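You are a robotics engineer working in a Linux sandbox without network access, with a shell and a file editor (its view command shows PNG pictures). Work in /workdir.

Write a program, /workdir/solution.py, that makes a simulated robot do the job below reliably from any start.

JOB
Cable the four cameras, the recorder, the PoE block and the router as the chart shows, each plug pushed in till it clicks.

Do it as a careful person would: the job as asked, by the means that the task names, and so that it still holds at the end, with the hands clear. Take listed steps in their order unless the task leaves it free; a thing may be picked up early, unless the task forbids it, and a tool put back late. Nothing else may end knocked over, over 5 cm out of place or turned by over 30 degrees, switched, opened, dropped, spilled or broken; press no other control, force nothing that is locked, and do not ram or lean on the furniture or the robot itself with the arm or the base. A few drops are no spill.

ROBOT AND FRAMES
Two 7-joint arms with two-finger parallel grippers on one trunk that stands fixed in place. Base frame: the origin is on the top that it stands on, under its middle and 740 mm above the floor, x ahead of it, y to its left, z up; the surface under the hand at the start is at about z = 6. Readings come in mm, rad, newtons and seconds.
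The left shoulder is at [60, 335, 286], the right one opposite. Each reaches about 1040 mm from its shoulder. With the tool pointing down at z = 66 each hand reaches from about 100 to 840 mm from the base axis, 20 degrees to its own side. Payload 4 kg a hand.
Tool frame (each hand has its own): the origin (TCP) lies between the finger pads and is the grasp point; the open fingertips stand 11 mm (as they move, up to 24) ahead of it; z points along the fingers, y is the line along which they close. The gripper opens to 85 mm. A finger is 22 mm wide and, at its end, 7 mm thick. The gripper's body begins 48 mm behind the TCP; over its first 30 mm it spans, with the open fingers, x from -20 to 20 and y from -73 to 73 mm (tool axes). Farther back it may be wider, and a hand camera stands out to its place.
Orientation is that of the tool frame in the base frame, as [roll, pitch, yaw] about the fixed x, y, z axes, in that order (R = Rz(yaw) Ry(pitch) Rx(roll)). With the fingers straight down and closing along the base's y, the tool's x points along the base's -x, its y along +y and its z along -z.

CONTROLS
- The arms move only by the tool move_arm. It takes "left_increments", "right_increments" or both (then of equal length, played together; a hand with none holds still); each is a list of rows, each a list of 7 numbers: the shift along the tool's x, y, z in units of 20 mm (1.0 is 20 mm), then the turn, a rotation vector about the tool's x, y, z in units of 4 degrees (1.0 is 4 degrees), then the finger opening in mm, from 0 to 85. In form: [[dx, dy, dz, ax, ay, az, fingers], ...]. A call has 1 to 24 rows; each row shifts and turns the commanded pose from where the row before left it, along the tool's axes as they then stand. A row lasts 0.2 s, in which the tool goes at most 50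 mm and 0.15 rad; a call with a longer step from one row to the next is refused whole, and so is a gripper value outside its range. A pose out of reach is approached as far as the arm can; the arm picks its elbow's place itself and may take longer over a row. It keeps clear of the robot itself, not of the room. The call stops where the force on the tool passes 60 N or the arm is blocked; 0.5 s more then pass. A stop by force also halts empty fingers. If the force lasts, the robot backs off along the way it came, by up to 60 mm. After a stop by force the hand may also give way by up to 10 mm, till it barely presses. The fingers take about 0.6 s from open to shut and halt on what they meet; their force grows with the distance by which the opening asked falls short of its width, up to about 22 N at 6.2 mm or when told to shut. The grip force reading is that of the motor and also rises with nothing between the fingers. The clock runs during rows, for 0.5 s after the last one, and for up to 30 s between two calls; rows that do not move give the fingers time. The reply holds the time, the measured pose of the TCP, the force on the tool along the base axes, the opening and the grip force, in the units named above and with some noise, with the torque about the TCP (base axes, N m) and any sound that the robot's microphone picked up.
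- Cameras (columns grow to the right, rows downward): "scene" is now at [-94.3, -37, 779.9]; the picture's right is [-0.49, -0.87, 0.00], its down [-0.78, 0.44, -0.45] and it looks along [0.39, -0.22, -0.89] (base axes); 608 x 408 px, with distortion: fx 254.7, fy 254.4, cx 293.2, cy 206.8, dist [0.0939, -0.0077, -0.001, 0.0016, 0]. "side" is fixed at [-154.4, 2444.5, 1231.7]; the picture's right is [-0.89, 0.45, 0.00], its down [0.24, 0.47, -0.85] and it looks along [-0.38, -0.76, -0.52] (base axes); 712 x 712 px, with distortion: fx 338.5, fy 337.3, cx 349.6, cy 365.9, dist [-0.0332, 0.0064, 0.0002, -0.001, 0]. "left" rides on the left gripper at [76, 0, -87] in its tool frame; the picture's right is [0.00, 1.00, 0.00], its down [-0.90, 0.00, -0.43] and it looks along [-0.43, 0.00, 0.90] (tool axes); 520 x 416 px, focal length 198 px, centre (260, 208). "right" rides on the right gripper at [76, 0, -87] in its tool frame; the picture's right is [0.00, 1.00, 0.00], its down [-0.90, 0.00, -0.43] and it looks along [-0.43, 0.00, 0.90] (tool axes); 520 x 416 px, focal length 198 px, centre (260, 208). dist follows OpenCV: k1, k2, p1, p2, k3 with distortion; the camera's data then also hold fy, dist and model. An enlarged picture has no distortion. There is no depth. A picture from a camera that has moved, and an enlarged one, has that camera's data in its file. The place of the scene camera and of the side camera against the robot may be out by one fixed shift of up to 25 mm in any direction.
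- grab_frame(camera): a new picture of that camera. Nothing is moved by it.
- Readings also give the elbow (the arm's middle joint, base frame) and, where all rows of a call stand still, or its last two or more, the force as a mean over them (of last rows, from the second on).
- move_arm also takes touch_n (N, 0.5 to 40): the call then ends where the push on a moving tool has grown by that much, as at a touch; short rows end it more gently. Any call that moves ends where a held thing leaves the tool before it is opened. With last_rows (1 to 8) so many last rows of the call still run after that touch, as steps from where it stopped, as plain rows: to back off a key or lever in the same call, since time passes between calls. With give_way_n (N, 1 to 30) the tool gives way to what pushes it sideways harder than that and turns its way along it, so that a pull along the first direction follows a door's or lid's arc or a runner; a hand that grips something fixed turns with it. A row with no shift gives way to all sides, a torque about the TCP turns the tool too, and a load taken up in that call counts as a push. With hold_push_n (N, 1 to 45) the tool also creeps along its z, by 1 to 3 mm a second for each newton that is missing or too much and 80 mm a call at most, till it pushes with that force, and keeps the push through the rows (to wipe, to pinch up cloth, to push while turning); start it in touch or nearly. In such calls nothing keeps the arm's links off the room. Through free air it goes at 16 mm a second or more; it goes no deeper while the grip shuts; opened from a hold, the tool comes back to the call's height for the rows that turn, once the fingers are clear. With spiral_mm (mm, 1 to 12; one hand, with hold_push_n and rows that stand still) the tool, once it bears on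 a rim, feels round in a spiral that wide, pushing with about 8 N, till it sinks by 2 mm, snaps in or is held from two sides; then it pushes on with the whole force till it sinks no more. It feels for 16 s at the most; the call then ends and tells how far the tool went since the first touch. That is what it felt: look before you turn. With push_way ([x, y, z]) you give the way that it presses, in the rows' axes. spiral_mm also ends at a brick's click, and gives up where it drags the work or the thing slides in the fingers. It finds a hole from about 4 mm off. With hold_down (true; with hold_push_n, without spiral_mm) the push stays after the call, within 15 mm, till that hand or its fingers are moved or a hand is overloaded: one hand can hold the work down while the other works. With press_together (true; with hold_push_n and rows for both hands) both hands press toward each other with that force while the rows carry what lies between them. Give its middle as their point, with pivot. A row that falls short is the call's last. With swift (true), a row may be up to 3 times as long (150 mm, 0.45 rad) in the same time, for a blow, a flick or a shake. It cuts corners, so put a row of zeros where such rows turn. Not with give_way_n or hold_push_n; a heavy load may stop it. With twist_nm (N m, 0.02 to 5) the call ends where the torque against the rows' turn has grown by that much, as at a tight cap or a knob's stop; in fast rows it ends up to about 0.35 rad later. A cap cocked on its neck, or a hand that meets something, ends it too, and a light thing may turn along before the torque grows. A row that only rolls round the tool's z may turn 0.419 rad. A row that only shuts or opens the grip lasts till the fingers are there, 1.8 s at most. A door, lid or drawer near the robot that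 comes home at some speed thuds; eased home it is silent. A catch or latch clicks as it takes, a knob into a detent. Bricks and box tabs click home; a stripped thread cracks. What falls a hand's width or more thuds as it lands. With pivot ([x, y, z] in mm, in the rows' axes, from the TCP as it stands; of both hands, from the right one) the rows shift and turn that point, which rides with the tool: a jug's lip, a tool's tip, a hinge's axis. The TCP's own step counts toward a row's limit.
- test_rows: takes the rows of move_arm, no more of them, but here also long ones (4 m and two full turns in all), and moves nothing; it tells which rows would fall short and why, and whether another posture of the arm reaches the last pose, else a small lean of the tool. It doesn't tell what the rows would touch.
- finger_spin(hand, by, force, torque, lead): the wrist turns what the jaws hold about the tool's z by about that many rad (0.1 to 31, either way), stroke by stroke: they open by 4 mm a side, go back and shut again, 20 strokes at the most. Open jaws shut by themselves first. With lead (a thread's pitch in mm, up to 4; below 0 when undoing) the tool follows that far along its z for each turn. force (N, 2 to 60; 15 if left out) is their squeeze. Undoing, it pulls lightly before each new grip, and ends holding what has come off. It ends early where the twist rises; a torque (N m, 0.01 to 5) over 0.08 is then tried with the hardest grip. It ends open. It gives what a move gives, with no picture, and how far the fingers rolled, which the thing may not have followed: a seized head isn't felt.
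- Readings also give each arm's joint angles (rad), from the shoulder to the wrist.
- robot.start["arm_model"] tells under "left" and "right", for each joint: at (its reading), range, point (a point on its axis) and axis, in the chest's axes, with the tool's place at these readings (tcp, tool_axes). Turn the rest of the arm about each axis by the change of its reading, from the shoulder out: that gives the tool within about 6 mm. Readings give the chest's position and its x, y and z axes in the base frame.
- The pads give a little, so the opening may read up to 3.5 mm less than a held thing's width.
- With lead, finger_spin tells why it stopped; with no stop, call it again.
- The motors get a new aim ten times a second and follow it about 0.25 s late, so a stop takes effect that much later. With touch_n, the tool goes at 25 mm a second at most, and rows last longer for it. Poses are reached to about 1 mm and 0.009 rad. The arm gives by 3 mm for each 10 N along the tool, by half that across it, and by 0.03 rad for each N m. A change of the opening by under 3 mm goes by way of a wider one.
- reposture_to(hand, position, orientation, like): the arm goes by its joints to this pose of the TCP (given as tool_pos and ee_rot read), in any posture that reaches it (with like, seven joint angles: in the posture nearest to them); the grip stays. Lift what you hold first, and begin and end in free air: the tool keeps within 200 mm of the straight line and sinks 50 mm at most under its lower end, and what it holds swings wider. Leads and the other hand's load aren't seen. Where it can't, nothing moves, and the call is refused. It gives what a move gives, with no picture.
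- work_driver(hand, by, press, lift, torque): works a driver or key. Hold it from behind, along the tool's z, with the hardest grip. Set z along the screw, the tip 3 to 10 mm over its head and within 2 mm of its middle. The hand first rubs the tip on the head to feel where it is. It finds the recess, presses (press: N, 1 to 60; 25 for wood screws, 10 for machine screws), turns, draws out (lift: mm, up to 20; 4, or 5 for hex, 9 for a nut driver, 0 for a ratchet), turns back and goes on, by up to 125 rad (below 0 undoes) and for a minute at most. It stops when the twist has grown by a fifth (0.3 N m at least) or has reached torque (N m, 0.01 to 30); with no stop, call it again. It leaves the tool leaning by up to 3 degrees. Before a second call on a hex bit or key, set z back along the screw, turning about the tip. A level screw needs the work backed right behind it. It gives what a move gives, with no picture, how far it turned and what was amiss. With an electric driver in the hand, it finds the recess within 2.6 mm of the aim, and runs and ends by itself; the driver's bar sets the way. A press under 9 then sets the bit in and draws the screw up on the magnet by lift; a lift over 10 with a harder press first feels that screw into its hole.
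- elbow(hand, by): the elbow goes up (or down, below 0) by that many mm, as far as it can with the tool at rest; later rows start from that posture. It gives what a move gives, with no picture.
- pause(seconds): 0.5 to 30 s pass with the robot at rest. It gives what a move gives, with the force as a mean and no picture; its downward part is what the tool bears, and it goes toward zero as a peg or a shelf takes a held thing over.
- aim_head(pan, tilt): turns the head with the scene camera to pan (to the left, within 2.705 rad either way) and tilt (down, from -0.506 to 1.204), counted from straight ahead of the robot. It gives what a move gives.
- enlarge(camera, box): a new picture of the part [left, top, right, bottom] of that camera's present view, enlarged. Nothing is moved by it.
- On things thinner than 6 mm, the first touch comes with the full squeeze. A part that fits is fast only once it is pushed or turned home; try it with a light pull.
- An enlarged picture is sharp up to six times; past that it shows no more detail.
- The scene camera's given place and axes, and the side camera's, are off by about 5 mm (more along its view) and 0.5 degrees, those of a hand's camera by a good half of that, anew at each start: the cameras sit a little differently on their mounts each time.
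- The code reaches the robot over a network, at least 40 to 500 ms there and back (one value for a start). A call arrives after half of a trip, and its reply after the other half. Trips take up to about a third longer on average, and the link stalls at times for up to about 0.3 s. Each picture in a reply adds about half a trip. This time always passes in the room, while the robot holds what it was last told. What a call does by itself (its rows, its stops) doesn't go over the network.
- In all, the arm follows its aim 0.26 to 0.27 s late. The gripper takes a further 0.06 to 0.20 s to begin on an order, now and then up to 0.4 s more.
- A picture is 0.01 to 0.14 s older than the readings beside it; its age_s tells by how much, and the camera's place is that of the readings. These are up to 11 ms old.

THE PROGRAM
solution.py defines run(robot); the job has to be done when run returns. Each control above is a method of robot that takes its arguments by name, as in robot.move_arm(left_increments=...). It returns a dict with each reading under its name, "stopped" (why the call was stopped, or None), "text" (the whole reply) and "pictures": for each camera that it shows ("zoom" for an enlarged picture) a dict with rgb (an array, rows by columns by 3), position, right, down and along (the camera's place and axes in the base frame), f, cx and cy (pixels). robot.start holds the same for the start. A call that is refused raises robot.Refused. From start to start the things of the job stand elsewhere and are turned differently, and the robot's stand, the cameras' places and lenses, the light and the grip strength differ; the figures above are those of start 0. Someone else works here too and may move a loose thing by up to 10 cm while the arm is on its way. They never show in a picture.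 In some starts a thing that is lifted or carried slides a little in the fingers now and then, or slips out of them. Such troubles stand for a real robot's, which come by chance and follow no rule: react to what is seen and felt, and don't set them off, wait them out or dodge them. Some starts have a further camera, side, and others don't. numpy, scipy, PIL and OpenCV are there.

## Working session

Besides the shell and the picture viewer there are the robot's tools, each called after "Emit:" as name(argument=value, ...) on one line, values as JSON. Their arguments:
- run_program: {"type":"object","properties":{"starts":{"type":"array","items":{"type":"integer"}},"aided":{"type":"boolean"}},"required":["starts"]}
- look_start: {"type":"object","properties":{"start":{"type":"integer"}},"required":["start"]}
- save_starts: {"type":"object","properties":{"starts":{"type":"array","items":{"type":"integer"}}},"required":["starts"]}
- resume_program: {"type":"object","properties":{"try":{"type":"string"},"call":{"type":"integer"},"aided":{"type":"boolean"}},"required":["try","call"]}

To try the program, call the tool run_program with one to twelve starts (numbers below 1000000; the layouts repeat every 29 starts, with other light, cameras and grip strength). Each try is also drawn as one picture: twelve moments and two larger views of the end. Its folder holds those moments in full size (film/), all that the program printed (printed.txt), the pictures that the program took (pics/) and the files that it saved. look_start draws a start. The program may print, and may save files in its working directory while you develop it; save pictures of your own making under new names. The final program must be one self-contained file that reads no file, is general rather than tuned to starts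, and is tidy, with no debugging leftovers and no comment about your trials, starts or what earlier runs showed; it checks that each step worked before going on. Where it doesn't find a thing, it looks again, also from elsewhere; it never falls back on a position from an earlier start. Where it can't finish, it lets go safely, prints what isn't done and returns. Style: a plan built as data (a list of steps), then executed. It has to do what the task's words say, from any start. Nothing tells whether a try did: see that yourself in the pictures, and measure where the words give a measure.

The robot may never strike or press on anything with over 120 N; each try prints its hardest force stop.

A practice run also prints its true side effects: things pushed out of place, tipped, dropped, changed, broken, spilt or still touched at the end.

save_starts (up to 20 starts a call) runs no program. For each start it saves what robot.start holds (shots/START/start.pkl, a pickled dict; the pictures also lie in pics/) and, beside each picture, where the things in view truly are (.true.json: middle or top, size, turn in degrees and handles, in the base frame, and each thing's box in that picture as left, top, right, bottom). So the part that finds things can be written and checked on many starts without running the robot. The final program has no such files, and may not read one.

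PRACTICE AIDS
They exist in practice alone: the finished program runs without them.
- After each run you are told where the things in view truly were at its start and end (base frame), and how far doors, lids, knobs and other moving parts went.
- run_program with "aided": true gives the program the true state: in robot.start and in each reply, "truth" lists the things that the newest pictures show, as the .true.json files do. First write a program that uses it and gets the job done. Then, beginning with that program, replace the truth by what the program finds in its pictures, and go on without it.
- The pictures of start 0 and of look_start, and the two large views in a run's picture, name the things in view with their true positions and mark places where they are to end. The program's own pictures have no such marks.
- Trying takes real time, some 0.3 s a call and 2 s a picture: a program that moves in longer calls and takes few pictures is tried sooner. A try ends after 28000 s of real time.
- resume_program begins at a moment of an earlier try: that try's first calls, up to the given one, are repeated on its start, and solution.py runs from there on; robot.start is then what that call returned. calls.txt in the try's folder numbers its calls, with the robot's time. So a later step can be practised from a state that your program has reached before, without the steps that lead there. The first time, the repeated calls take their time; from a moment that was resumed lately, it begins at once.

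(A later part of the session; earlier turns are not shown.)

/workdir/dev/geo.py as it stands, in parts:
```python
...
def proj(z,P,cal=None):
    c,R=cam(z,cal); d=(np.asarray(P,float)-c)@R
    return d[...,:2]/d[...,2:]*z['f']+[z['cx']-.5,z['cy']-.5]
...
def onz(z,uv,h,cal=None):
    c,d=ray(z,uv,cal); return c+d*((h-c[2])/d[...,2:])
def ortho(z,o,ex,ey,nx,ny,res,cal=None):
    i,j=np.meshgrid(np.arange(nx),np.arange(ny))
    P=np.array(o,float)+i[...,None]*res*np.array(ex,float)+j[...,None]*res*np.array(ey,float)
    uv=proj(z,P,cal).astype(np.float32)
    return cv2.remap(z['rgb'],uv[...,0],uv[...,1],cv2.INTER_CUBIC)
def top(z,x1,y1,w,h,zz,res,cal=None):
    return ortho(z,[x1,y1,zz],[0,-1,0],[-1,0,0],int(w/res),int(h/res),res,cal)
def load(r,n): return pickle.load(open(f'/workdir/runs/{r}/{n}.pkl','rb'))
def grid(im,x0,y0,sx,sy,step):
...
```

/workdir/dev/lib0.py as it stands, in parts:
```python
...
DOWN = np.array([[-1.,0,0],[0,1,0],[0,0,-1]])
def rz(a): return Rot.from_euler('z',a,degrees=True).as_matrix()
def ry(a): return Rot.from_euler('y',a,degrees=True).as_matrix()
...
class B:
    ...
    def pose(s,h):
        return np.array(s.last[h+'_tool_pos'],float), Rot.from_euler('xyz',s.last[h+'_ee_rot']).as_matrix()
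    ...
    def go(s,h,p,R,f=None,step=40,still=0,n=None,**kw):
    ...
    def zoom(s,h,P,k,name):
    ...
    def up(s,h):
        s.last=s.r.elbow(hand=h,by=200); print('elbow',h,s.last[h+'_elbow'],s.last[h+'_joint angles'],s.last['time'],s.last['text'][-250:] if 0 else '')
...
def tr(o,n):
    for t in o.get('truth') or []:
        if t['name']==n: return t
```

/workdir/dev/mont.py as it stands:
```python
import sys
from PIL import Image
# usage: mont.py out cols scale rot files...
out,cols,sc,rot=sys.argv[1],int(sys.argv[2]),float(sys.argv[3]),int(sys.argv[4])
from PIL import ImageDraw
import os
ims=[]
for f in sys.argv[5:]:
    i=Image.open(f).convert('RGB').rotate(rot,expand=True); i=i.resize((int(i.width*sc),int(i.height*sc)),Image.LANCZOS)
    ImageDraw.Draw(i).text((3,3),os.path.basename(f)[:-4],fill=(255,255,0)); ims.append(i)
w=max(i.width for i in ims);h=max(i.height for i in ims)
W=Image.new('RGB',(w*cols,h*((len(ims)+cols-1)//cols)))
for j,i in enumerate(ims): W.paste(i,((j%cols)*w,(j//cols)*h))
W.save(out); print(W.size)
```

View /workdir/v/a.png

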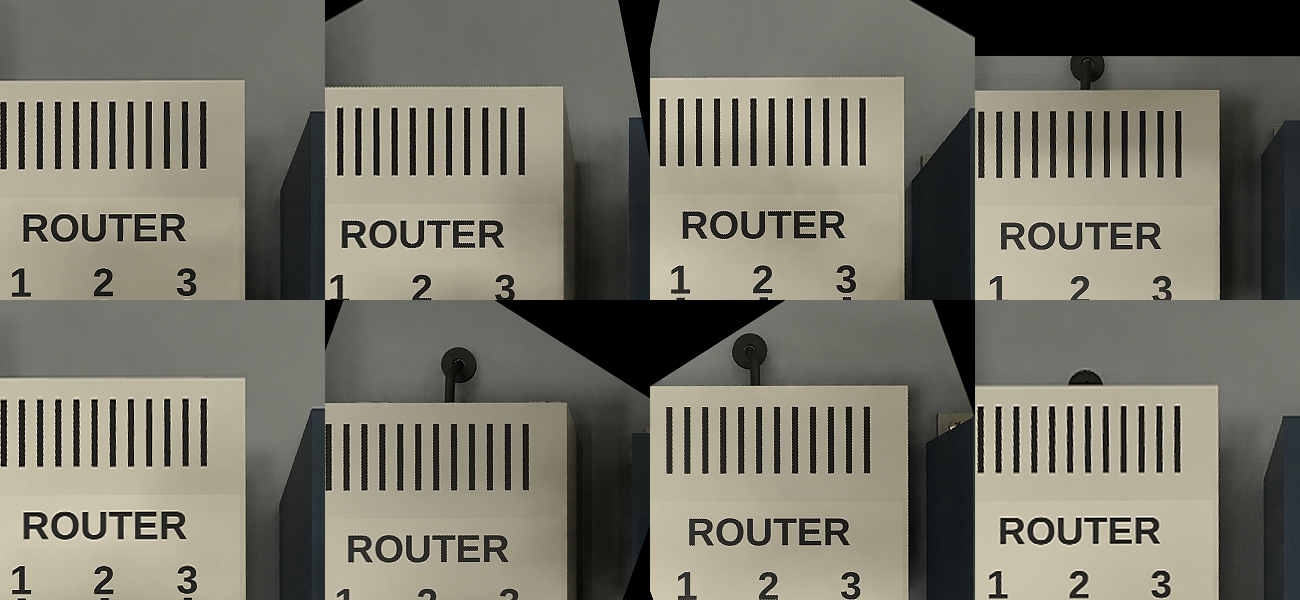

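```bash
cd /workdir/dev; cat > ba.py <<'EOF'
from geo import *
Z=[load('004_start0',f'cr{i}') for i in range(8)]
X0,Y0=520,-150
def ot(z,cal,h): return cv2.cvtColor(top(z,X0,Y0,120,110,h,.2,cal),cv2.COLOR_RGB2GRAY).astype(np.float32)
def nm(a):
    a=a-cv2.GaussianBlur(a,(0,0),10); return a
cal=np.zeros(6);h=32
for it in range(3):
    O=[nm(ot(z,cal,h)) for z in Z]
    m=np.zeros(O[0].shape,np.uint8); m[280:450,90:510]=1
    pts=cv2.goodFeaturesToTrack(O[3],40,.1,25,mask=m,blockSize=9)[:,0].astype(int)
    pts=np.vstack([pts,[[140,80],[470,80],[140,190],[470,190]]])
    obs=[]
    for k,o in enumerate(O):
        q=[]
        r=cv2.matchTemplate(o,O[3][250:450,90:510],cv2.TM_CCOEFF_NORMED); j,i=np.unravel_index(r.argmax(),r.shape); sx,sy=i-90,j-250
        for u,v in pts:
            r=cv2.matchTemplate(o[v+sy-35:v+sy+36,u+sx-35:u+sx+36],O[3][v-25:v+26,u-25:u+26],cv2.TM_CCOEFF_NORMED)
            j,i=np.unravel_index(r[1:-1,1:-1].argmax(),(19,19)); j+=1;i+=1
            pk=lambda a,b,c:(a-c)/(2*(a-2*b+c))
            q.append([u+sx+i-10+pk(*r[j,i-1:i+2]),v+sy+j-10+pk(*r[j-1:j+2,i])])
        q=np.array(q); P=np.c_[X0-q[:,1]*.2,Y0-q[:,0]*.2,np.full(len(q),h)]
        obs.append(proj(Z[k],P,cal))
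    def res(x):
        G=np.median([onz(z,o,x[6],x[:6]) for z,o in zip(Z,obs)],0)
        return np.array([proj(z,G,x[:6])-o for z,o in zip(Z,obs)]).ravel()
    r=least_squares(res,np.r_[cal,h],loss='soft_l1',f_scale=.5); cal=r.x[:6];h=r.x[6]
    print(np.round(r.x,2),np.median(np.abs(r.fun)),np.round(np.median(r.fun.reshape(8,-1,2),1),2).tolist())
np.save('cal4.npy',cal)
EOF
python3 ba.py
```

```text
[-3.32 -1.87 -2.87 -3.33 -2.22  6.1  34.56] 0.1635076168654308 [[-0.55, -0.03], [-0.19, -0.13], [-0.06, -0.33], [0.64, 0.15], [0.25, 0.7], [0.09, -0.1], [0.04, 0.05], [0.0, 0.01]]
[-3.2  -1.92 -2.56 -3.09 -3.74 12.   34.56] 0.20047571864492397 [[-0.6, -0.02], [-0.14, -0.12], [-0.07, -0.33], [0.52, 0.15], [0.25, 0.7], [0.03, -0.07], [-0.03, 0.06], [-0.0, 0.06]]
[-3.16 -2.02 -2.   -3.23 -3.64 10.23 34.56] 0.1651571027839509 [[-0.56, -0.02], [-0.14, -0.08], [-0.05, -0.32], [0.58, 0.09], [0.28, 0.73], [0.07, -0.1], [-0.02, 0.04], [0.01, 0.04]]
```

```bash
cd /workdir/dev; python3 - <<'EOF'
from geo import *
cal=np.load('cal4.npy')
L=lambda n:load('004_start0',n)
rows=[]
for n,y1,zz in [('cr11',50,40),('cr10',-70,40),('cr0',-150,34.5),('cr8',-260,32)]:
    z=L(n); a=top(z,450,y1,130,50,zz,.2,cal); a=grid(a,y1,450,-.2,-.2,10)
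    b=ortho(z,[419,y1,45],[0,-1,0],[0,0,-1],650,250,.2,cal); b=grid(b,y1,45,-.2,-.2,10)
    rows.append(np.hstack([a,b]))
Image.fromarray(np.vstack(rows)).save('../v/a.png')
EOF
```

```text
(no output)
```

View /workdir/v/a.png

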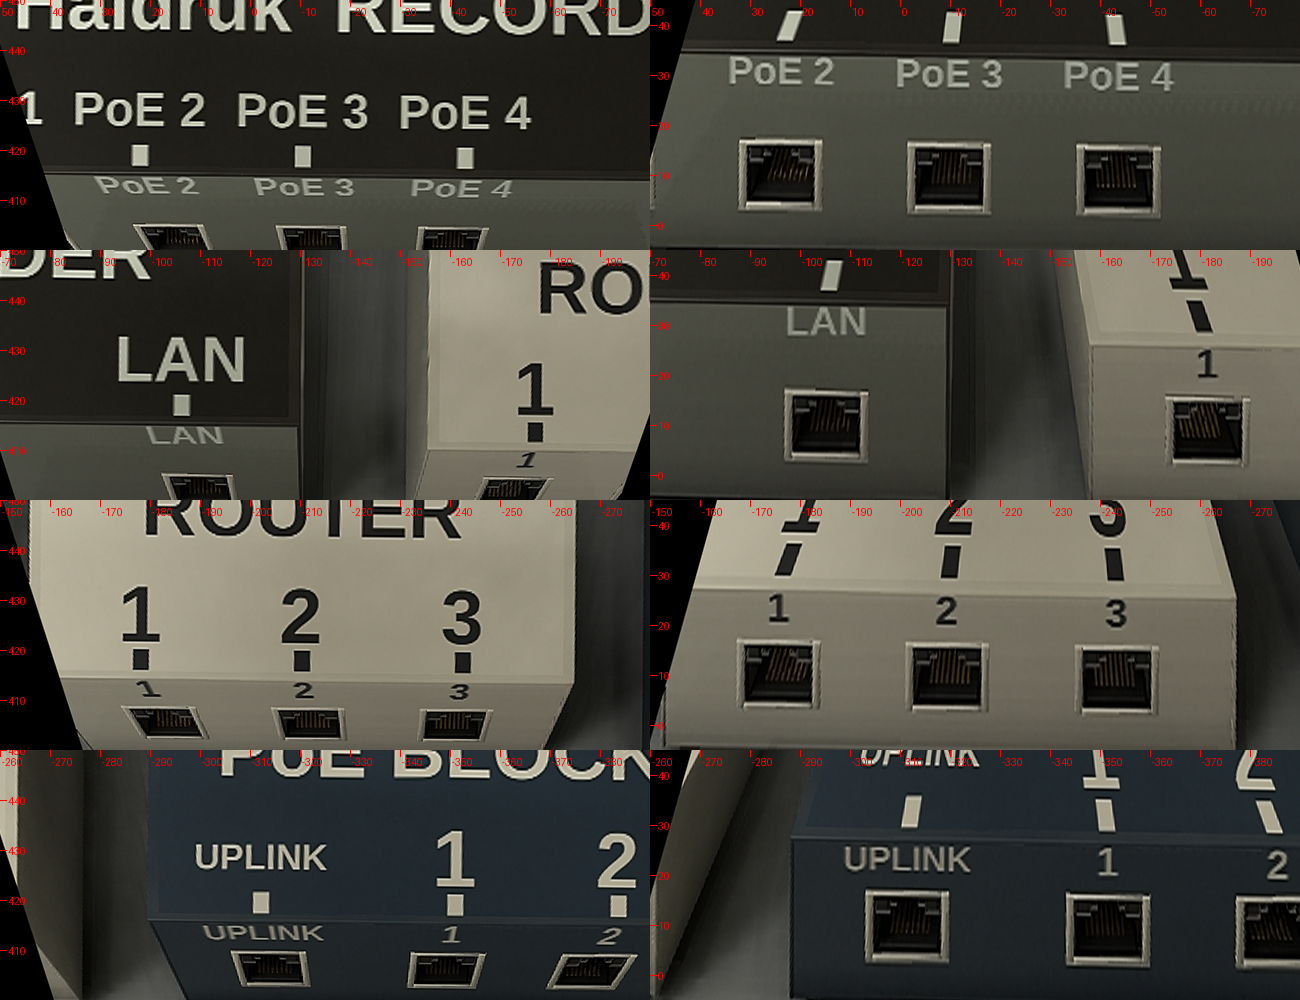

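```bash
cd /workdir/dev; python3 - <<'EOF'
from geo import *
cal=np.load('cal4.npy')
L=lambda n:load('004_start0',n)
Z=[L(f'cr{i}') for i in (0,1,2,4,7)]
best=[]
for x in np.arange(411,416,.1):
    O=np.array([cv2.cvtColor(ortho(z,[x,-198,28],[0,-1,0],[0,0,-1],220,220,.1,cal),cv2.COLOR_RGB2GRAY).astype(float) for z in Z])
    O=(O-O.mean((1,2),keepdims=True))/O.std((1,2),keepdims=True)
    best.append((O.var(0).mean(),x))
x=min(best)[1]; print(x)
O=[grid(ortho(z,[x,-198,35],[0,-1,0],[0,0,-1],440,740,.05,cal),-198,35,-.05,-.05,2) for z in (Z[0],Z[1],Z[3])]
Image.fromarray(np.hstack(O)).save('../v/a.png')
EOF
```

```text
414.70000000000084
```

View /workdir/v/a.png

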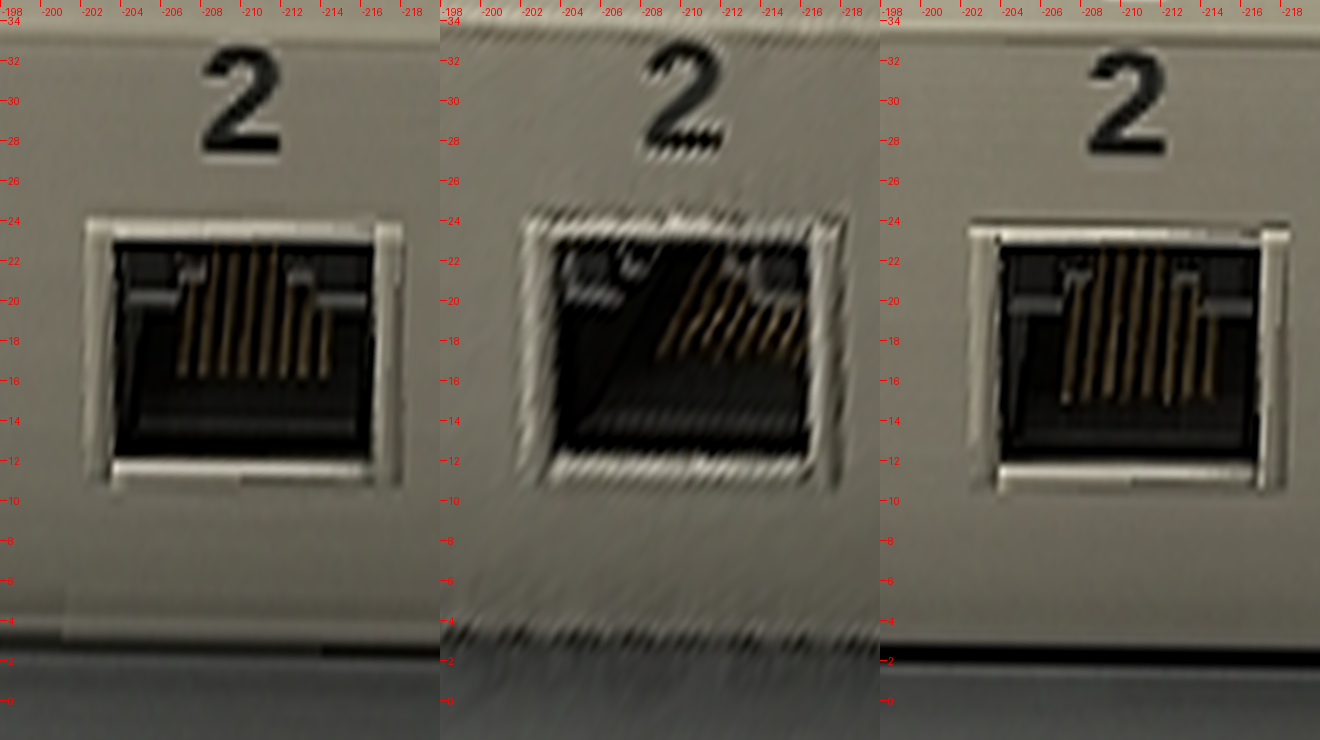

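```bash
cd /workdir; cat dev/lib0.py > solution.py; cat >> solution.py <<'EOF'
def show(o,c):
    for t in o.get('truth') or []:
        if c in t['name']: print('   ',t['name'],t['centre'],t.get('yaw'),t.get('tilt'),t.get('foot_top_z'),t.get('corners'))
def run(robot):
    b=B(robot); t0=time.time(); h='right'
    b.up('right'); b.up('left')
    b.go('left',[400,300,250],DOWN)
    t=tr(robot.start,'first purple patch plug'); hd=t['yaw']+90
    PIT=15
    R=rz(hd)@ry(-PIT)@DOWN; a=rz(hd)@[1,0,0]
    g=np.array(t['centre'])-a*8.5; g[2]=5.0
    off=20.0
    tcp=lambda g,R: g-R[:,2]*off
    b.go(h,tcp(g,R)+[0,0,60],R,28,still=2); b.up(h)
    b.zoom(h,t['centre'],6,'a0')
    b.go(h,tcp(g,R)+[0,0,10],R,28,still=2)
    b.zoom(h,t['centre'],5,'a1')
    o=b.go(h,tcp(g,R)+[0,0,-3],R,28,step=1,touch_n=2); print(o['text'][-300:])
    p,_=b.pose(h)
    o=b.go(h,p+[0,0,2],R,28,still=2)
    p,_=b.pose(h)
    b.go(h,p,R,0,still=4)
    z=b.zoom(h,t['centre'],5,'a2'); pg=p.copy()
    o=b.go(h,p+[0,0,60],R,step=15,still=2)
    z=b.zoom(h,np.array(t['centre'])+[0,0,60],5,'a3'); 
    o=robot.grab_frame(camera='scene'); show(o,'purple')
    tip=R.T@(np.array(t['centre'])+a*22.5-pg); tip[1]=0; print('tip',tip)
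    port=np.array([414.3,-210.1,16]); R2=rz(-.5)@ry(-PIT)@DOWN
    b.go(h,port+[-40,0,50]-R2@tip,R2,step=20,still=2); b.up(h)
    o=robot.grab_frame(camera='scene'); show(o,'purple')
    for i in range(2): b.go(h,port+[-12,0,0]-R2@tip,R2,step=20,still=2)
    z=b.zoom(h,port+[-12,0,0],6,'a4'); show(z,'purple')
    b.go(h,port+[-3,0,0]-R2@tip,R2,step=20,still=2)
    z=b.zoom(h,port+[-12,0,0],6,'a5')
    for k in range(11):
        o=b.go(h,b.pose(h)[0]+[2,0,0],R2,n=1,still=2)
        if 'click' in o['text']: print(o['text'][-300:])
        if o['right_contact_force'][0]<-20: break
    z=b.zoom(h,port+[-12,0,0],6,'a6'); show(z,'purple')
    p,R3=b.pose(h)
    b.go(h,p,R3,24,still=3)
    b.go(h,p+[-10,0,60],R3,still=1)
    z=b.zoom(h,port+[-12,0,0],5,'a7')
    o=robot.grab_frame(camera='scene'); show(o,'purple')
    print(time.time()-t0)
EOF
```

```text
(no output)
```

Emit:
run_program(starts=[0], aided=true)

```text
start 0: the program ran to its end; ended at 56 s after 39 calls; force stops 0; side effects: none; picture: runs/005_start0/film.png
truly, at the start (base frame, mm): white patch lead middle [246.0, 79.0, 3.0]; first white patch plug middle [341.0, 128.0, 5.0], turned -88.0 degrees; second white patch plug middle [344.0, 36.0, 5.0], turned -88.0 degrees; red patch lead middle [193.0, -157.0, 4.0]; first red patch plug middle [294.0, -128.0, 5.0], turned -100.0 degrees; second red patch plug middle [281.0, -215.0, 12.0], turned -98.0 degrees; orange patch lead middle [152.0, 144.0, 5.0]; first orange patch plug middle [245.0, 199.0, 5.0], turned -84.0 degrees; second orange patch plug middle [252.0, 105.0, 5.0], turned -85.0 degrees; black patch lead middle [238.0, -410.0, 3.0]; first black patch plug middle [343.0, -423.0, 5.0], turned -123.0 degrees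; second black patch plug middle [294.0, -501.0, 5.0], turned -123.0 degrees; purple patch lead middle [226.0, -43.0, 3.0]; first purple patch plug middle [327.0, -11.0, 5.0], turned -98.0 degrees; second purple patch plug middle [314.0, -102.0, 5.0], turned -98.0 degrees; pink patch lead middle [221.0, -271.0, 3.0]
truly, at the end (base frame, mm): white patch lead middle [246.0, 79.0, 3.0]; first white patch plug middle [341.0, 128.0, 5.0], turned -88.0 degrees; second white patch plug middle [344.0, 36.0, 5.0], turned -88.0 degrees; red patch lead middle [194.0, -187.0, 4.0]; first red patch plug middle [296.0, -177.0, 5.0], turned -103.0 degrees; second red patch plug middle [283.0, -215.0, 5.0], turned -86.0 degrees; orange patch lead middle [152.0, 144.0, 5.0]; first orange patch plug middle [245.0, 199.0, 5.0], turned -84.0 degrees; second orange patch plug middle [252.0, 105.0, 5.0], turned -85.0 degrees; black patch lead middle [238.0, -410.0, 3.0]; first black patch plug middle [343.0, -423.0, 5.0], turned -123.0 degrees; second black patch plug middle [294.0, -501.0, 5.0], turned -123.0 degrees; purple patch lead middle [284.0, -187.0, 29.0]; first purple patch plug middle [405.0, -211.0, 16.0], turned -90.0 degrees; second purple patch plug middle [320.0, -108.0, 8.0], turned 127.0 degrees; pink patch lead middle [221.0, -271.0, 3.0]
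210.3   38.7] rot err 0.51 F [-0.2, 0.1, 0.2] open 13.6 21.5 t 35.5 None elb [216.1, -160.2, 636.3] []
go right [ 381.3 -210.3   38.7] -> [ 380.8 -210.1   38.6] rot err 0.21 F [-0.1, 0.3, 0.2] open 13.6 21.4 t 36.9 None elb [214.5, -158.0, 637.3] []
go right [ 382.8 -210.1   38.6] -> [ 382.3 -210.2   39. ] rot err 0.21 F [0.1, 0.2, -0.7] open 13.6 21.7 t 38.3 None elb [219.0, -162.3, 637.8] []
go right [ 384.3 -210.2   39. ] -> [ 384.6 -210.5   39. ] rot err 0.48 F [0.5, 0.9, 0.5] open 13.6 21.9 t 39.7 None elb [222.4, -170.6, 639.3] []
go right [ 386.6 -210.5   39. ] -> [ 385.7 -209.9   38.7] rot err 0.25 F [0.4, 0.1, -0.3] open 13.6 22.2 t 41.1 None elb [221.0, -161.2, 635.7] []
go right [ 387.7 -209.9   38.7] -> [ 388.3 -210.3   38.7] rot err 0.35 F [0.0, -1.4, 0.2] open 13.6 21.9 t 42.6 None elb [224.0, -168.8, 639.7] []
go right [ 390.3 -210.3   38.7] -> [ 390.2 -210.4   38.9] rot err 0.56 F [-1.6, -0.5, -1.2] open 13.6 21.5 t 44.0 None elb [229.9, -177.4, 642.3] []
go right [ 392.2 -210.4   38.9] -> [ 392.7 -210.9   38.9] rot err 0.32 F [0.1, 0.1, 0.2] open 13.6 22.5 t 45.4 None elb [225.9, -170.7, 636.7] ['snap']
go right [ 394.7 -210.9   38.9] -> [ 392.9 -211.    39. ] rot err 0.42 F [-4.0, 0.7, 2.6] open 13.6 21.7 t 46.8 None elb [231.7, -183.3, 640.9] []
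go right [ 394.9 -211.    39. ] -> [ 392.9 -210.8   38.9] rot err 0.25 F [-6.3, -0.2, 4.2] open 13.6 21.5 t 48.2 None elb [232.4, -179.8, 639.6] []
go right [ 394.9 -210.8   38.9] -> [ 392.9 -210.8   38.9] rot err 0.30 F [-9.9, 0.5, 4.5] open 13.6 22.0 t 49.7 None elb [232.5, -181.2, 637.0] []
    purple patch lead [284.0, -187.0, 29.0] None None None [[225.0, -203.0, 29.0], [232.0, -212.0, 48.0], [384.0, -211.0, 16.0], [303.0, -121.0, 8.0]]
    first purple patch plug [405.0, -211.0, 16.0] -90.0 90 [11.0, 21.0] None
    second purple patch plug [320.0, -108.0, 8.0] 127.0 92 [0.0, 17.0] None
go right [ 392.9 -210.8   38.9] -> [ 392.8 -210.9   38.7] rot err 0.00 F [-0.6, 0.6, 0.4] open 23.7 0.0 t 52.6 None elb [232.4, -180.7, 638.0] []
go right [ 382.9 -210.8   98.9] -> [ 388.5 -208.9   98.9] rot err 0.95 F [-0.2, -0.4, 0.3] open 23.7 0.1 t 54.6 None elb [208.1, -308.2, 680.2] []
    purple patch lead [284.0, -187.0, 29.0] None None None [[225.0, -203.0, 29.0], [232.0, -212.0, 48.0], [384.0, -211.0, 16.0], [303.0, -121.0, 8.0]]
    first purple patch plug [405.0, -211.0, 16.0] -90.0 90 [11.0, 21.0] None
    second purple patch plug [320.0, -108.0, 8.0] 127.0 92 [0.0, 17.0] None
104.39765548706055
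```

```bash
cd /workdir/runs/005_start0; sed -n 4,36p printed.txt | cut -c1-220; python3 ../../dev/mont.py ../../v/a.png 4 0.9 180 a?.png;  python3 ../../dev/mont.py ../../v/b.png 3 1 0 film/0[3-5]*.png film/0[7]*.png film/11*.png
```

```text
go right [313.5  -9.1  84.3] -> [312.1  -7.9  85.5] rot err 0.35 F [-0.1, 0.0, -0.4] open 28.5 0.0 t 9.1 None elb [196.3, -163.2, 647.7] []
elbow right [196.3, -163.2, 647.7] [0.911, 0.536, -0.243, 2.061, 0.71, 0.588, 1.288] 10.2 
go right [313.5  -9.1  34.3] -> [313.3  -9.5  34. ] rot err 0.41 F [-0.3, 0.3, -0.1] open 28.5 0.0 t 12.4 None elb [207.0, -121.6, 619.3] []
go right [313.5  -9.1  21.3] -> [314.7 -10.8  25.8] rot err 0.41 F [-0.7, -0.2, -0.4] open 28.5 0.1 t 15.8 stopped in row 10 (right hand): the force on the tool changed by as much as was asked; the commanded pose now lie
-2.269]
chest position: [0.1, 0.0, 285.8]
chest axes: [[1.0, 0.0, 0.0], [0.0, 1.0, 0.0], [0.0, 0.0, 1.0]]
head pan, tilt: [-0.513, 1.108]
stopped in row 10 (right hand): the force on the tool changed by as much as was asked; the commanded pose now lies on the row's line, as far along as the tool got
go right [314.7 -10.8  27.8] -> [315.1 -10.9  27.7] rot err 0.37 F [0.1, 0.3, 0.5] open 28.5 0.0 t 17.3 None elb [204.1, -115.7, 616.1] []
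go right [315.1 -10.9  27.7] -> [315.1 -10.8  27.7] rot err 0.29 F [0.5, -1.0, 0.0] open 13.6 22.0 t 19.1 None elb [206.3, -118.1, 616.1] []
go right [315.1 -10.9  87.7] -> [314.5 -10.7  87.1] rot err 0.18 F [0.5, -0.2, 0.2] open 13.6 21.7 t 21.9 None elb [197.0, -166.3, 646.4] []
    purple patch lead [227.0, -40.0, 28.0] None None None [[180.0, -62.0, 6.0], [293.0, -101.0, 7.0], [305.0, -9.0, 64.0], [189.0, 0.0, 37.0]]
    first purple patch plug [326.0, -13.0, 64.0] -99.0 90 [59.0, 69.0] None
    second purple patch plug [314.0, -106.0, 7.0] -103.0 91 [0.0, 15.0] None
tip [-27.25423534   0.          30.80351964]
go right [ 340.  -209.8   88.7] -> [ 340.3 -209.4   87.6] rot err 0.30 F [0.5, 0.8, 0.0] open 13.6 21.3 t 26.3 None elb [184.1, -273.9, 684.4] []
elbow right [184.1, -273.9, 684.4] [0.457, 0.328, -0.096, 2.492, 1.056, 0.19, 1.555] 27.5 
    purple patch lead [244.0, -169.0, 42.0] None None None [[182.0, -157.0, 46.0], [331.0, -209.0, 65.0], [331.0, -209.0, 65.0], [186.0, -154.0, 25.0]]
    first purple patch plug [353.0, -210.0, 65.0] -92.0 90 [60.0, 70.0] None
    second purple patch plug [321.0, -154.0, 9.0] 71.0 95 [-1.0, 18.0] None
go right [ 368.  -209.8   38.7] -> [ 368.8 -209.5   39.2] rot err 0.30 F [-0.1, 0.3, 0.4] open 13.6 22.2 t 30.0 None elb [207.3, -147.9, 635.0] []
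go right [ 368.  -209.8   38.7] -> [ 367.5 -209.8   39.3] rot err 0.23 F [0.7, 0.3, 0.1] open 13.6 22.3 t 31.4 None elb [207.3, -147.9, 635.0] []
    purple patch lead [265.0, -174.0, 28.0] None None None [[199.0, -167.0, 34.0], [359.0, -210.0, 16.0], [359.0, -210.0, 16.0], [202.0, -164.0, 24.0]]
    first purple patch plug [380.0, -210.0, 16.0] -92.0 90 [11.0, 21.0] None
    second purple patch plug [325.0, -150.0, 9.0] 73.0 97 [-1.0, 19.0] None
go right [ 377.  -209.8   38.7] -> [ 376.7 -209.6   38.9] rot err 0.23 F [-0.4, 0.4, 1.1] open 13.6 21.7 t 33.4 None elb [213.3, -153.8, 635.7] []
go right [ 378.7 -209.6   38.9] -> [ 379.3 -210.3   38.7] rot err 0.51 F [-0.2, 0.1, 0.2] open 13.6 21.5 t 35.5 None elb [216.1, -160.2, 636.3] []
go right [ 381.3 -210.3   38.7] -> [ 380.8 -210.1   38.6] rot err 0.21 F [-0.1, 0.3, 0.2] open 13.6 21.4 t 36.9 None elb [214.5, -158.0, 637.3] []
go right [ 382.8 -210.1   38.6] -> [ 382.3 -210.2   39. ] rot err 0.21 F [0.1, 0.2, -0.7] open 13.6 21.7 t 38.3 None elb [219.0, -162.3, 637.8] []
go right [ 384.3 -210.2   39. ] -> [ 384.6 -210.5   39. ] rot err 0.48 F [0.5, 0.9, 0.5] open 13.6 21.9 t 39.7 None elb [222.4, -170.6, 639.3] []
go right [ 386.6 -210.5   39. ] -> [ 385.7 -209.9   38.7] rot err 0.25 F [0.4, 0.1, -0.3] open 13.6 22.2 t 41.1 None elb [221.0, -161.2, 635.7] []
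go right [ 387.7 -209.9   38.7] -> [ 388.3 -210.3   38.7] rot err 0.35 F [0.0, -1.4, 0.2] open 13.6 21.9 t 42.6 None elb [224.0, -168.8, 639.7] []
(1872, 748)
(1920, 800)
```

View /workdir/v/a.png

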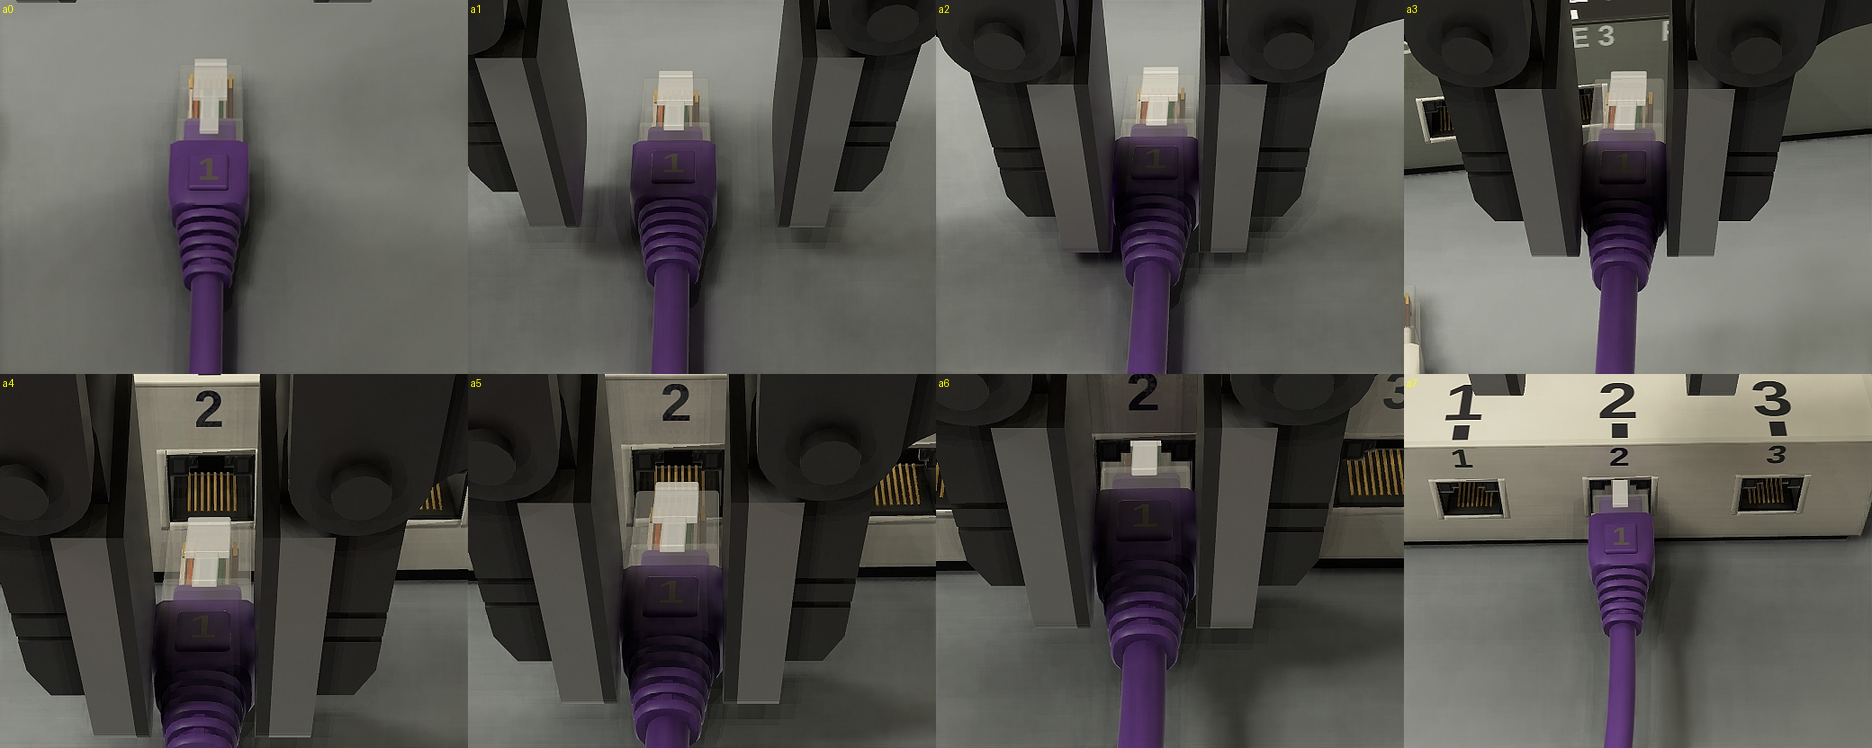

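View /workdir/v/b.png

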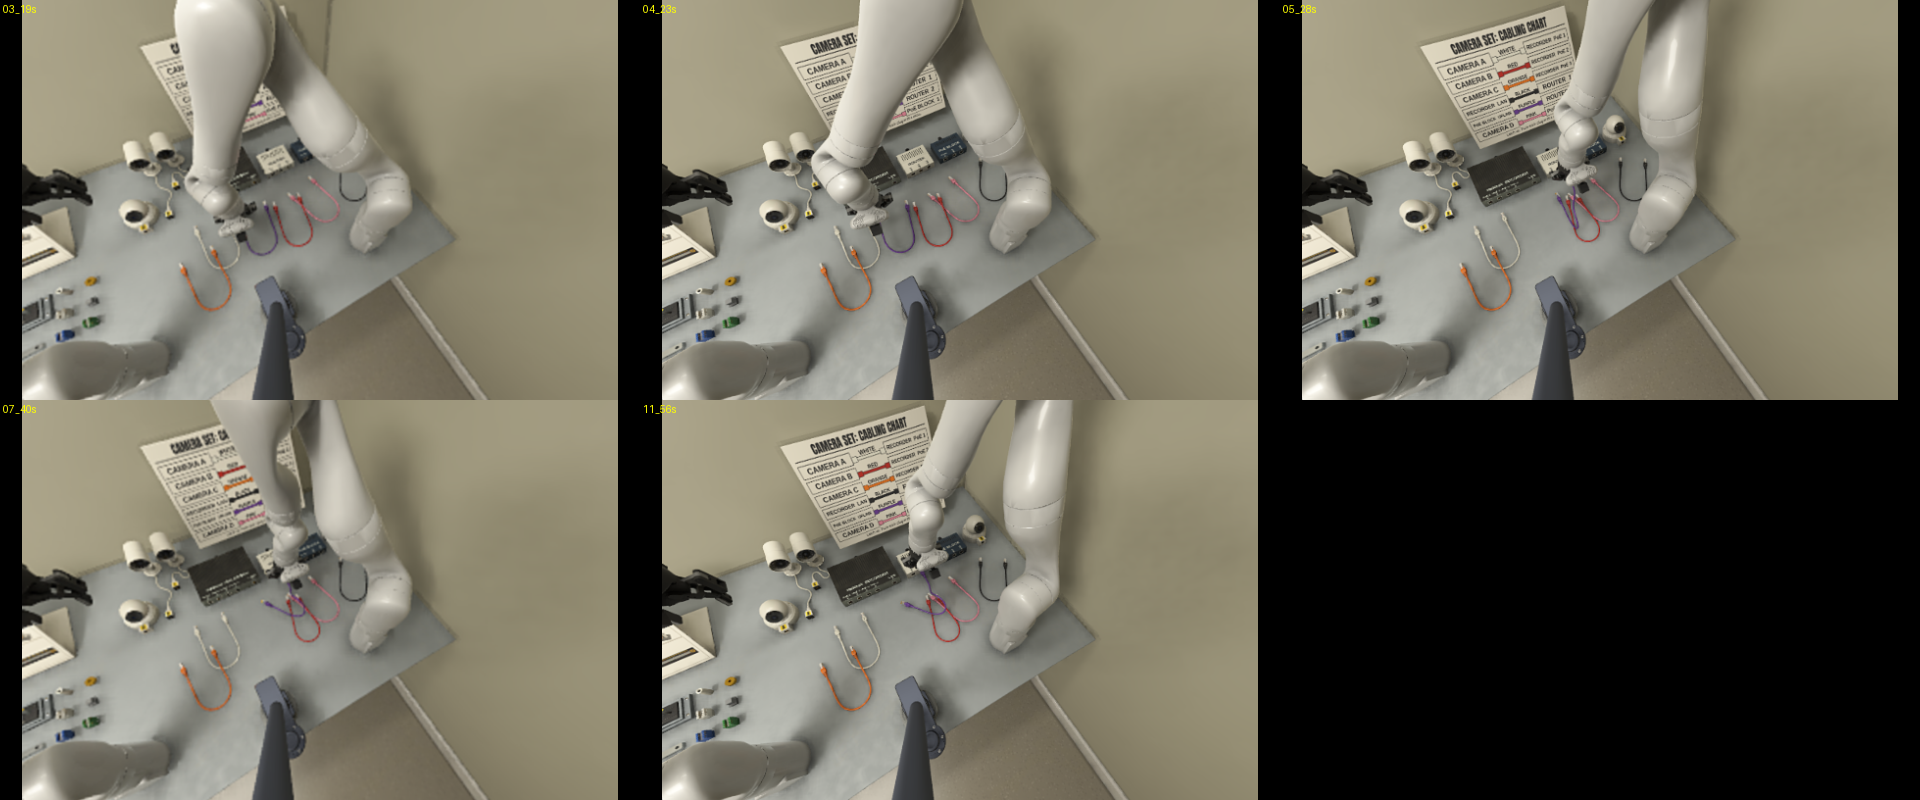

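```bash
cd /workdir
cat > dev/kin.py <<'EOF'
import numpy as np
from scipy.spatial.transform import Rotation as Rot
def rot(axis, a):
    return Rot.from_rotvec(np.multiply.outer(a, axis)).as_matrix()
X,Y,Z=np.eye(3)
def wrap(a): return (a+np.pi)%(2*np.pi)-np.pi
class Chain:
    def __init__(s, m, chest):
        s.at=np.array(m['at']); s.lo,s.hi=np.array(m['range']).T
        s.axis=np.array(m['axis'],float); s.axis/=np.linalg.norm(s.axis,axis=1)[:,None]
        s.point=np.array(m['point'])+chest; s.tcp=np.array(m['tcp'])+chest; s.tool=np.array(m['tool_axes']).T
        P,A,R=s.forward(np.zeros(7))
        s.sign=np.sign(A.sum(1)); s.tool0=R
        s.shoulder=np.array([*P[0,:2],P[1,2]]); s.len=np.diff(P[[1,3,5,7],2])
    def forward(s,q):
        R,t=np.eye(3),np.zeros(3); P=[];A=[]
        for a,p,r in zip(s.axis,s.point,Rot.from_rotvec(s.axis*(q-s.at)[:,None]).as_matrix()):
            P.append(R@p+t); A.append(R@a); t=t+R@(p-r@p); R=R@r
        return np.array(P+[R@s.tcp+t]),np.array(A),R@s.tool
    def jac(s,q):
        P,A,R=s.forward(q); return np.vstack([np.cross(A,P[7]-P[:7]).T,A.T]),P,R
EOF
cd dev; python3 - <<'EOF'
from kin import *
import pickle
np.set_printoptions(precision=3,suppress=True,linewidth=150)
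s=pickle.load(open('../shots/0/start.pkl','rb'))
for h in('left','right'):
    c=Chain(s['arm_model'][h],np.array(s['chest position']))
    P,A,R=c.forward(np.zeros(7)); print(P.T,A.T,R,c.sign,c.len,sep='\n')
DOWN=np.diag([-1.,1,-1])
def sim(q,p,R,W):
    q=np.array(q,float); J,P,R0=c.jac(q); p0=P[7]; rv=Rot.from_matrix(R@R0.T).as_rotvec()
    for u in np.linspace(0,1,60):
        for k in range(2):
            J,P,Rq=c.jac(q); e=np.r_[p0+u*(p-p0)-P[7],Rot.from_matrix(Rot.from_rotvec(rv*u).as_matrix()@R0@Rq.T).as_rotvec()]
            q+=W*(np.linalg.pinv(J*W)@e)
    return q,c.forward(q)[0][3]
ry=lambda a:rot(Y,np.radians(a)); rz=lambda a:rot(Z,np.radians(a))
q=[-0.079, 0.363, -0.445, 1.412, 0.155, 1.4, 2.773]
print(sim(q,np.array([312.1,-7.9,85.5]),rz(-8)@ry(-15)@DOWN,np.ones(7)),'obs [196.3, -163.2, 647.7] [0.911, 0.536, -0.243, 2.061, 0.71, 0.588, 1.288]')
print(sim(q,np.array([438.2,-223.3,122.7]),ry(-25)@DOWN,np.ones(7)),'obs [173.9, -264.4, 684.3]')
print(sim([0.911, 0.536, -0.243, 2.061, 0.71, 0.588, 1.288],np.array([313.3,-9.5,34]),rz(-8)@ry(-15)@DOWN,np.ones(7)),'obs [207.0, -121.6, 619.3]')
EOF
```

```text
[[  60.1     60.067   60.106   60.083   60.041   60.124   60.071   60.045]
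 [ 330.     335.401  341.732  335.396  328.976  328.777  328.584  328.555]
 [ 157.5    285.8    496.182  706.609  915.074 1020.956 1188.356 1330.456]]
[[ 0. -0.  0. -0.  0. -0.  0.]
 [ 0.  1. -0.  1. -0.  1. -0.]
 [-1.  0.  1.  0.  1.  0.  1.]]
[[-1.  0.  0.]
 [-0. -1. -0.]
 [ 0. -0.  1.]]
[-1.  1.  1.  1.  1.  1.  1.]
[420.809 314.347 309.5  ]
[[  60.1     60.129   60.052   60.08    60.141   60.098   60.151   60.155]
 [-330.    -335.323 -341.809 -335.435 -329.123 -328.917 -328.766 -328.766]
 [ 157.5    285.8    496.211  706.6    915.049 1021.02  1188.52  1330.52 ]]
[[ 0. -0. -0.  0. -0. -0. -0.]
 [ 0.  1.  0.  1.  0.  1. -0.]
 [ 1.  0. -1. -0. -1. -0. -1.]]
[[-1.  0.  0.]
 [-0. -1.  0.]
 [ 0.  0.  1.]]
[ 1.  1. -1.  1. -1.  1. -1.]
[420.8  314.42 309.5 ]
(array([ 0.918,  0.537, -0.234,  2.057,  0.699,  0.592,  1.293]), array([ 194.387, -163.542,  648.26 ])) obs [196.3, -163.2, 647.7] [0.911, 0.536, -0.243, 2.061, 0.71, 0.588, 1.288]
(array([0.595, 0.317, 0.236, 2.375, 1.04 , 0.1  , 1.737]), array([ 173.108, -260.302,  685.156])) obs [173.9, -264.4, 684.3]
(array([ 0.994,  0.65 , -0.126,  2.095,  0.831,  0.444,  1.145]), array([ 203.304, -120.083,  621.277])) obs [207.0, -121.6, 619.3]
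```

```bash
cd /workdir/dev; python3 - <<'EOF'
from geo import *
O=[]
for i in range(1,29):
    s=pickle.load(open(f'../shots/{i}/start.pkl','rb')); z=s['pictures']['left']
    # recorder's left front corner, roughly, from its dark top
    a=top(z,620,500,900,260,40,2.); g=cv2.GaussianBlur(a.max(2),(0,0),1.5)
    m=(g<0.55*np.median(g)).astype(np.uint8); m=cv2.morphologyEx(m,cv2.MORPH_CLOSE,np.ones((5,5)))
    m[a.max(2)==0]=0
    r=cv2.boxFilter(m.astype(np.float32),-1,(100,70))-0.5*cv2.boxFilter(m.astype(np.float32),-1,(120,90)); j,k=np.unravel_index(r.argmax(),r.shape)
    yc=500-2*k; xc=620-2*j
    o=top(z,xc+170,yc+310,260,300,18,1.); 
    I=Image.fromarray(o); ImageDraw.Draw(I).text((3,3),f'{i}: {xc},{yc}',fill=(255,255,0)); O.append(np.array(I))
Image.fromarray(np.vstack([np.hstack(O[k:k+7]) for k in range(0,28,7)])).save('../v/a.png')
EOF
```

```text
(no output)
```

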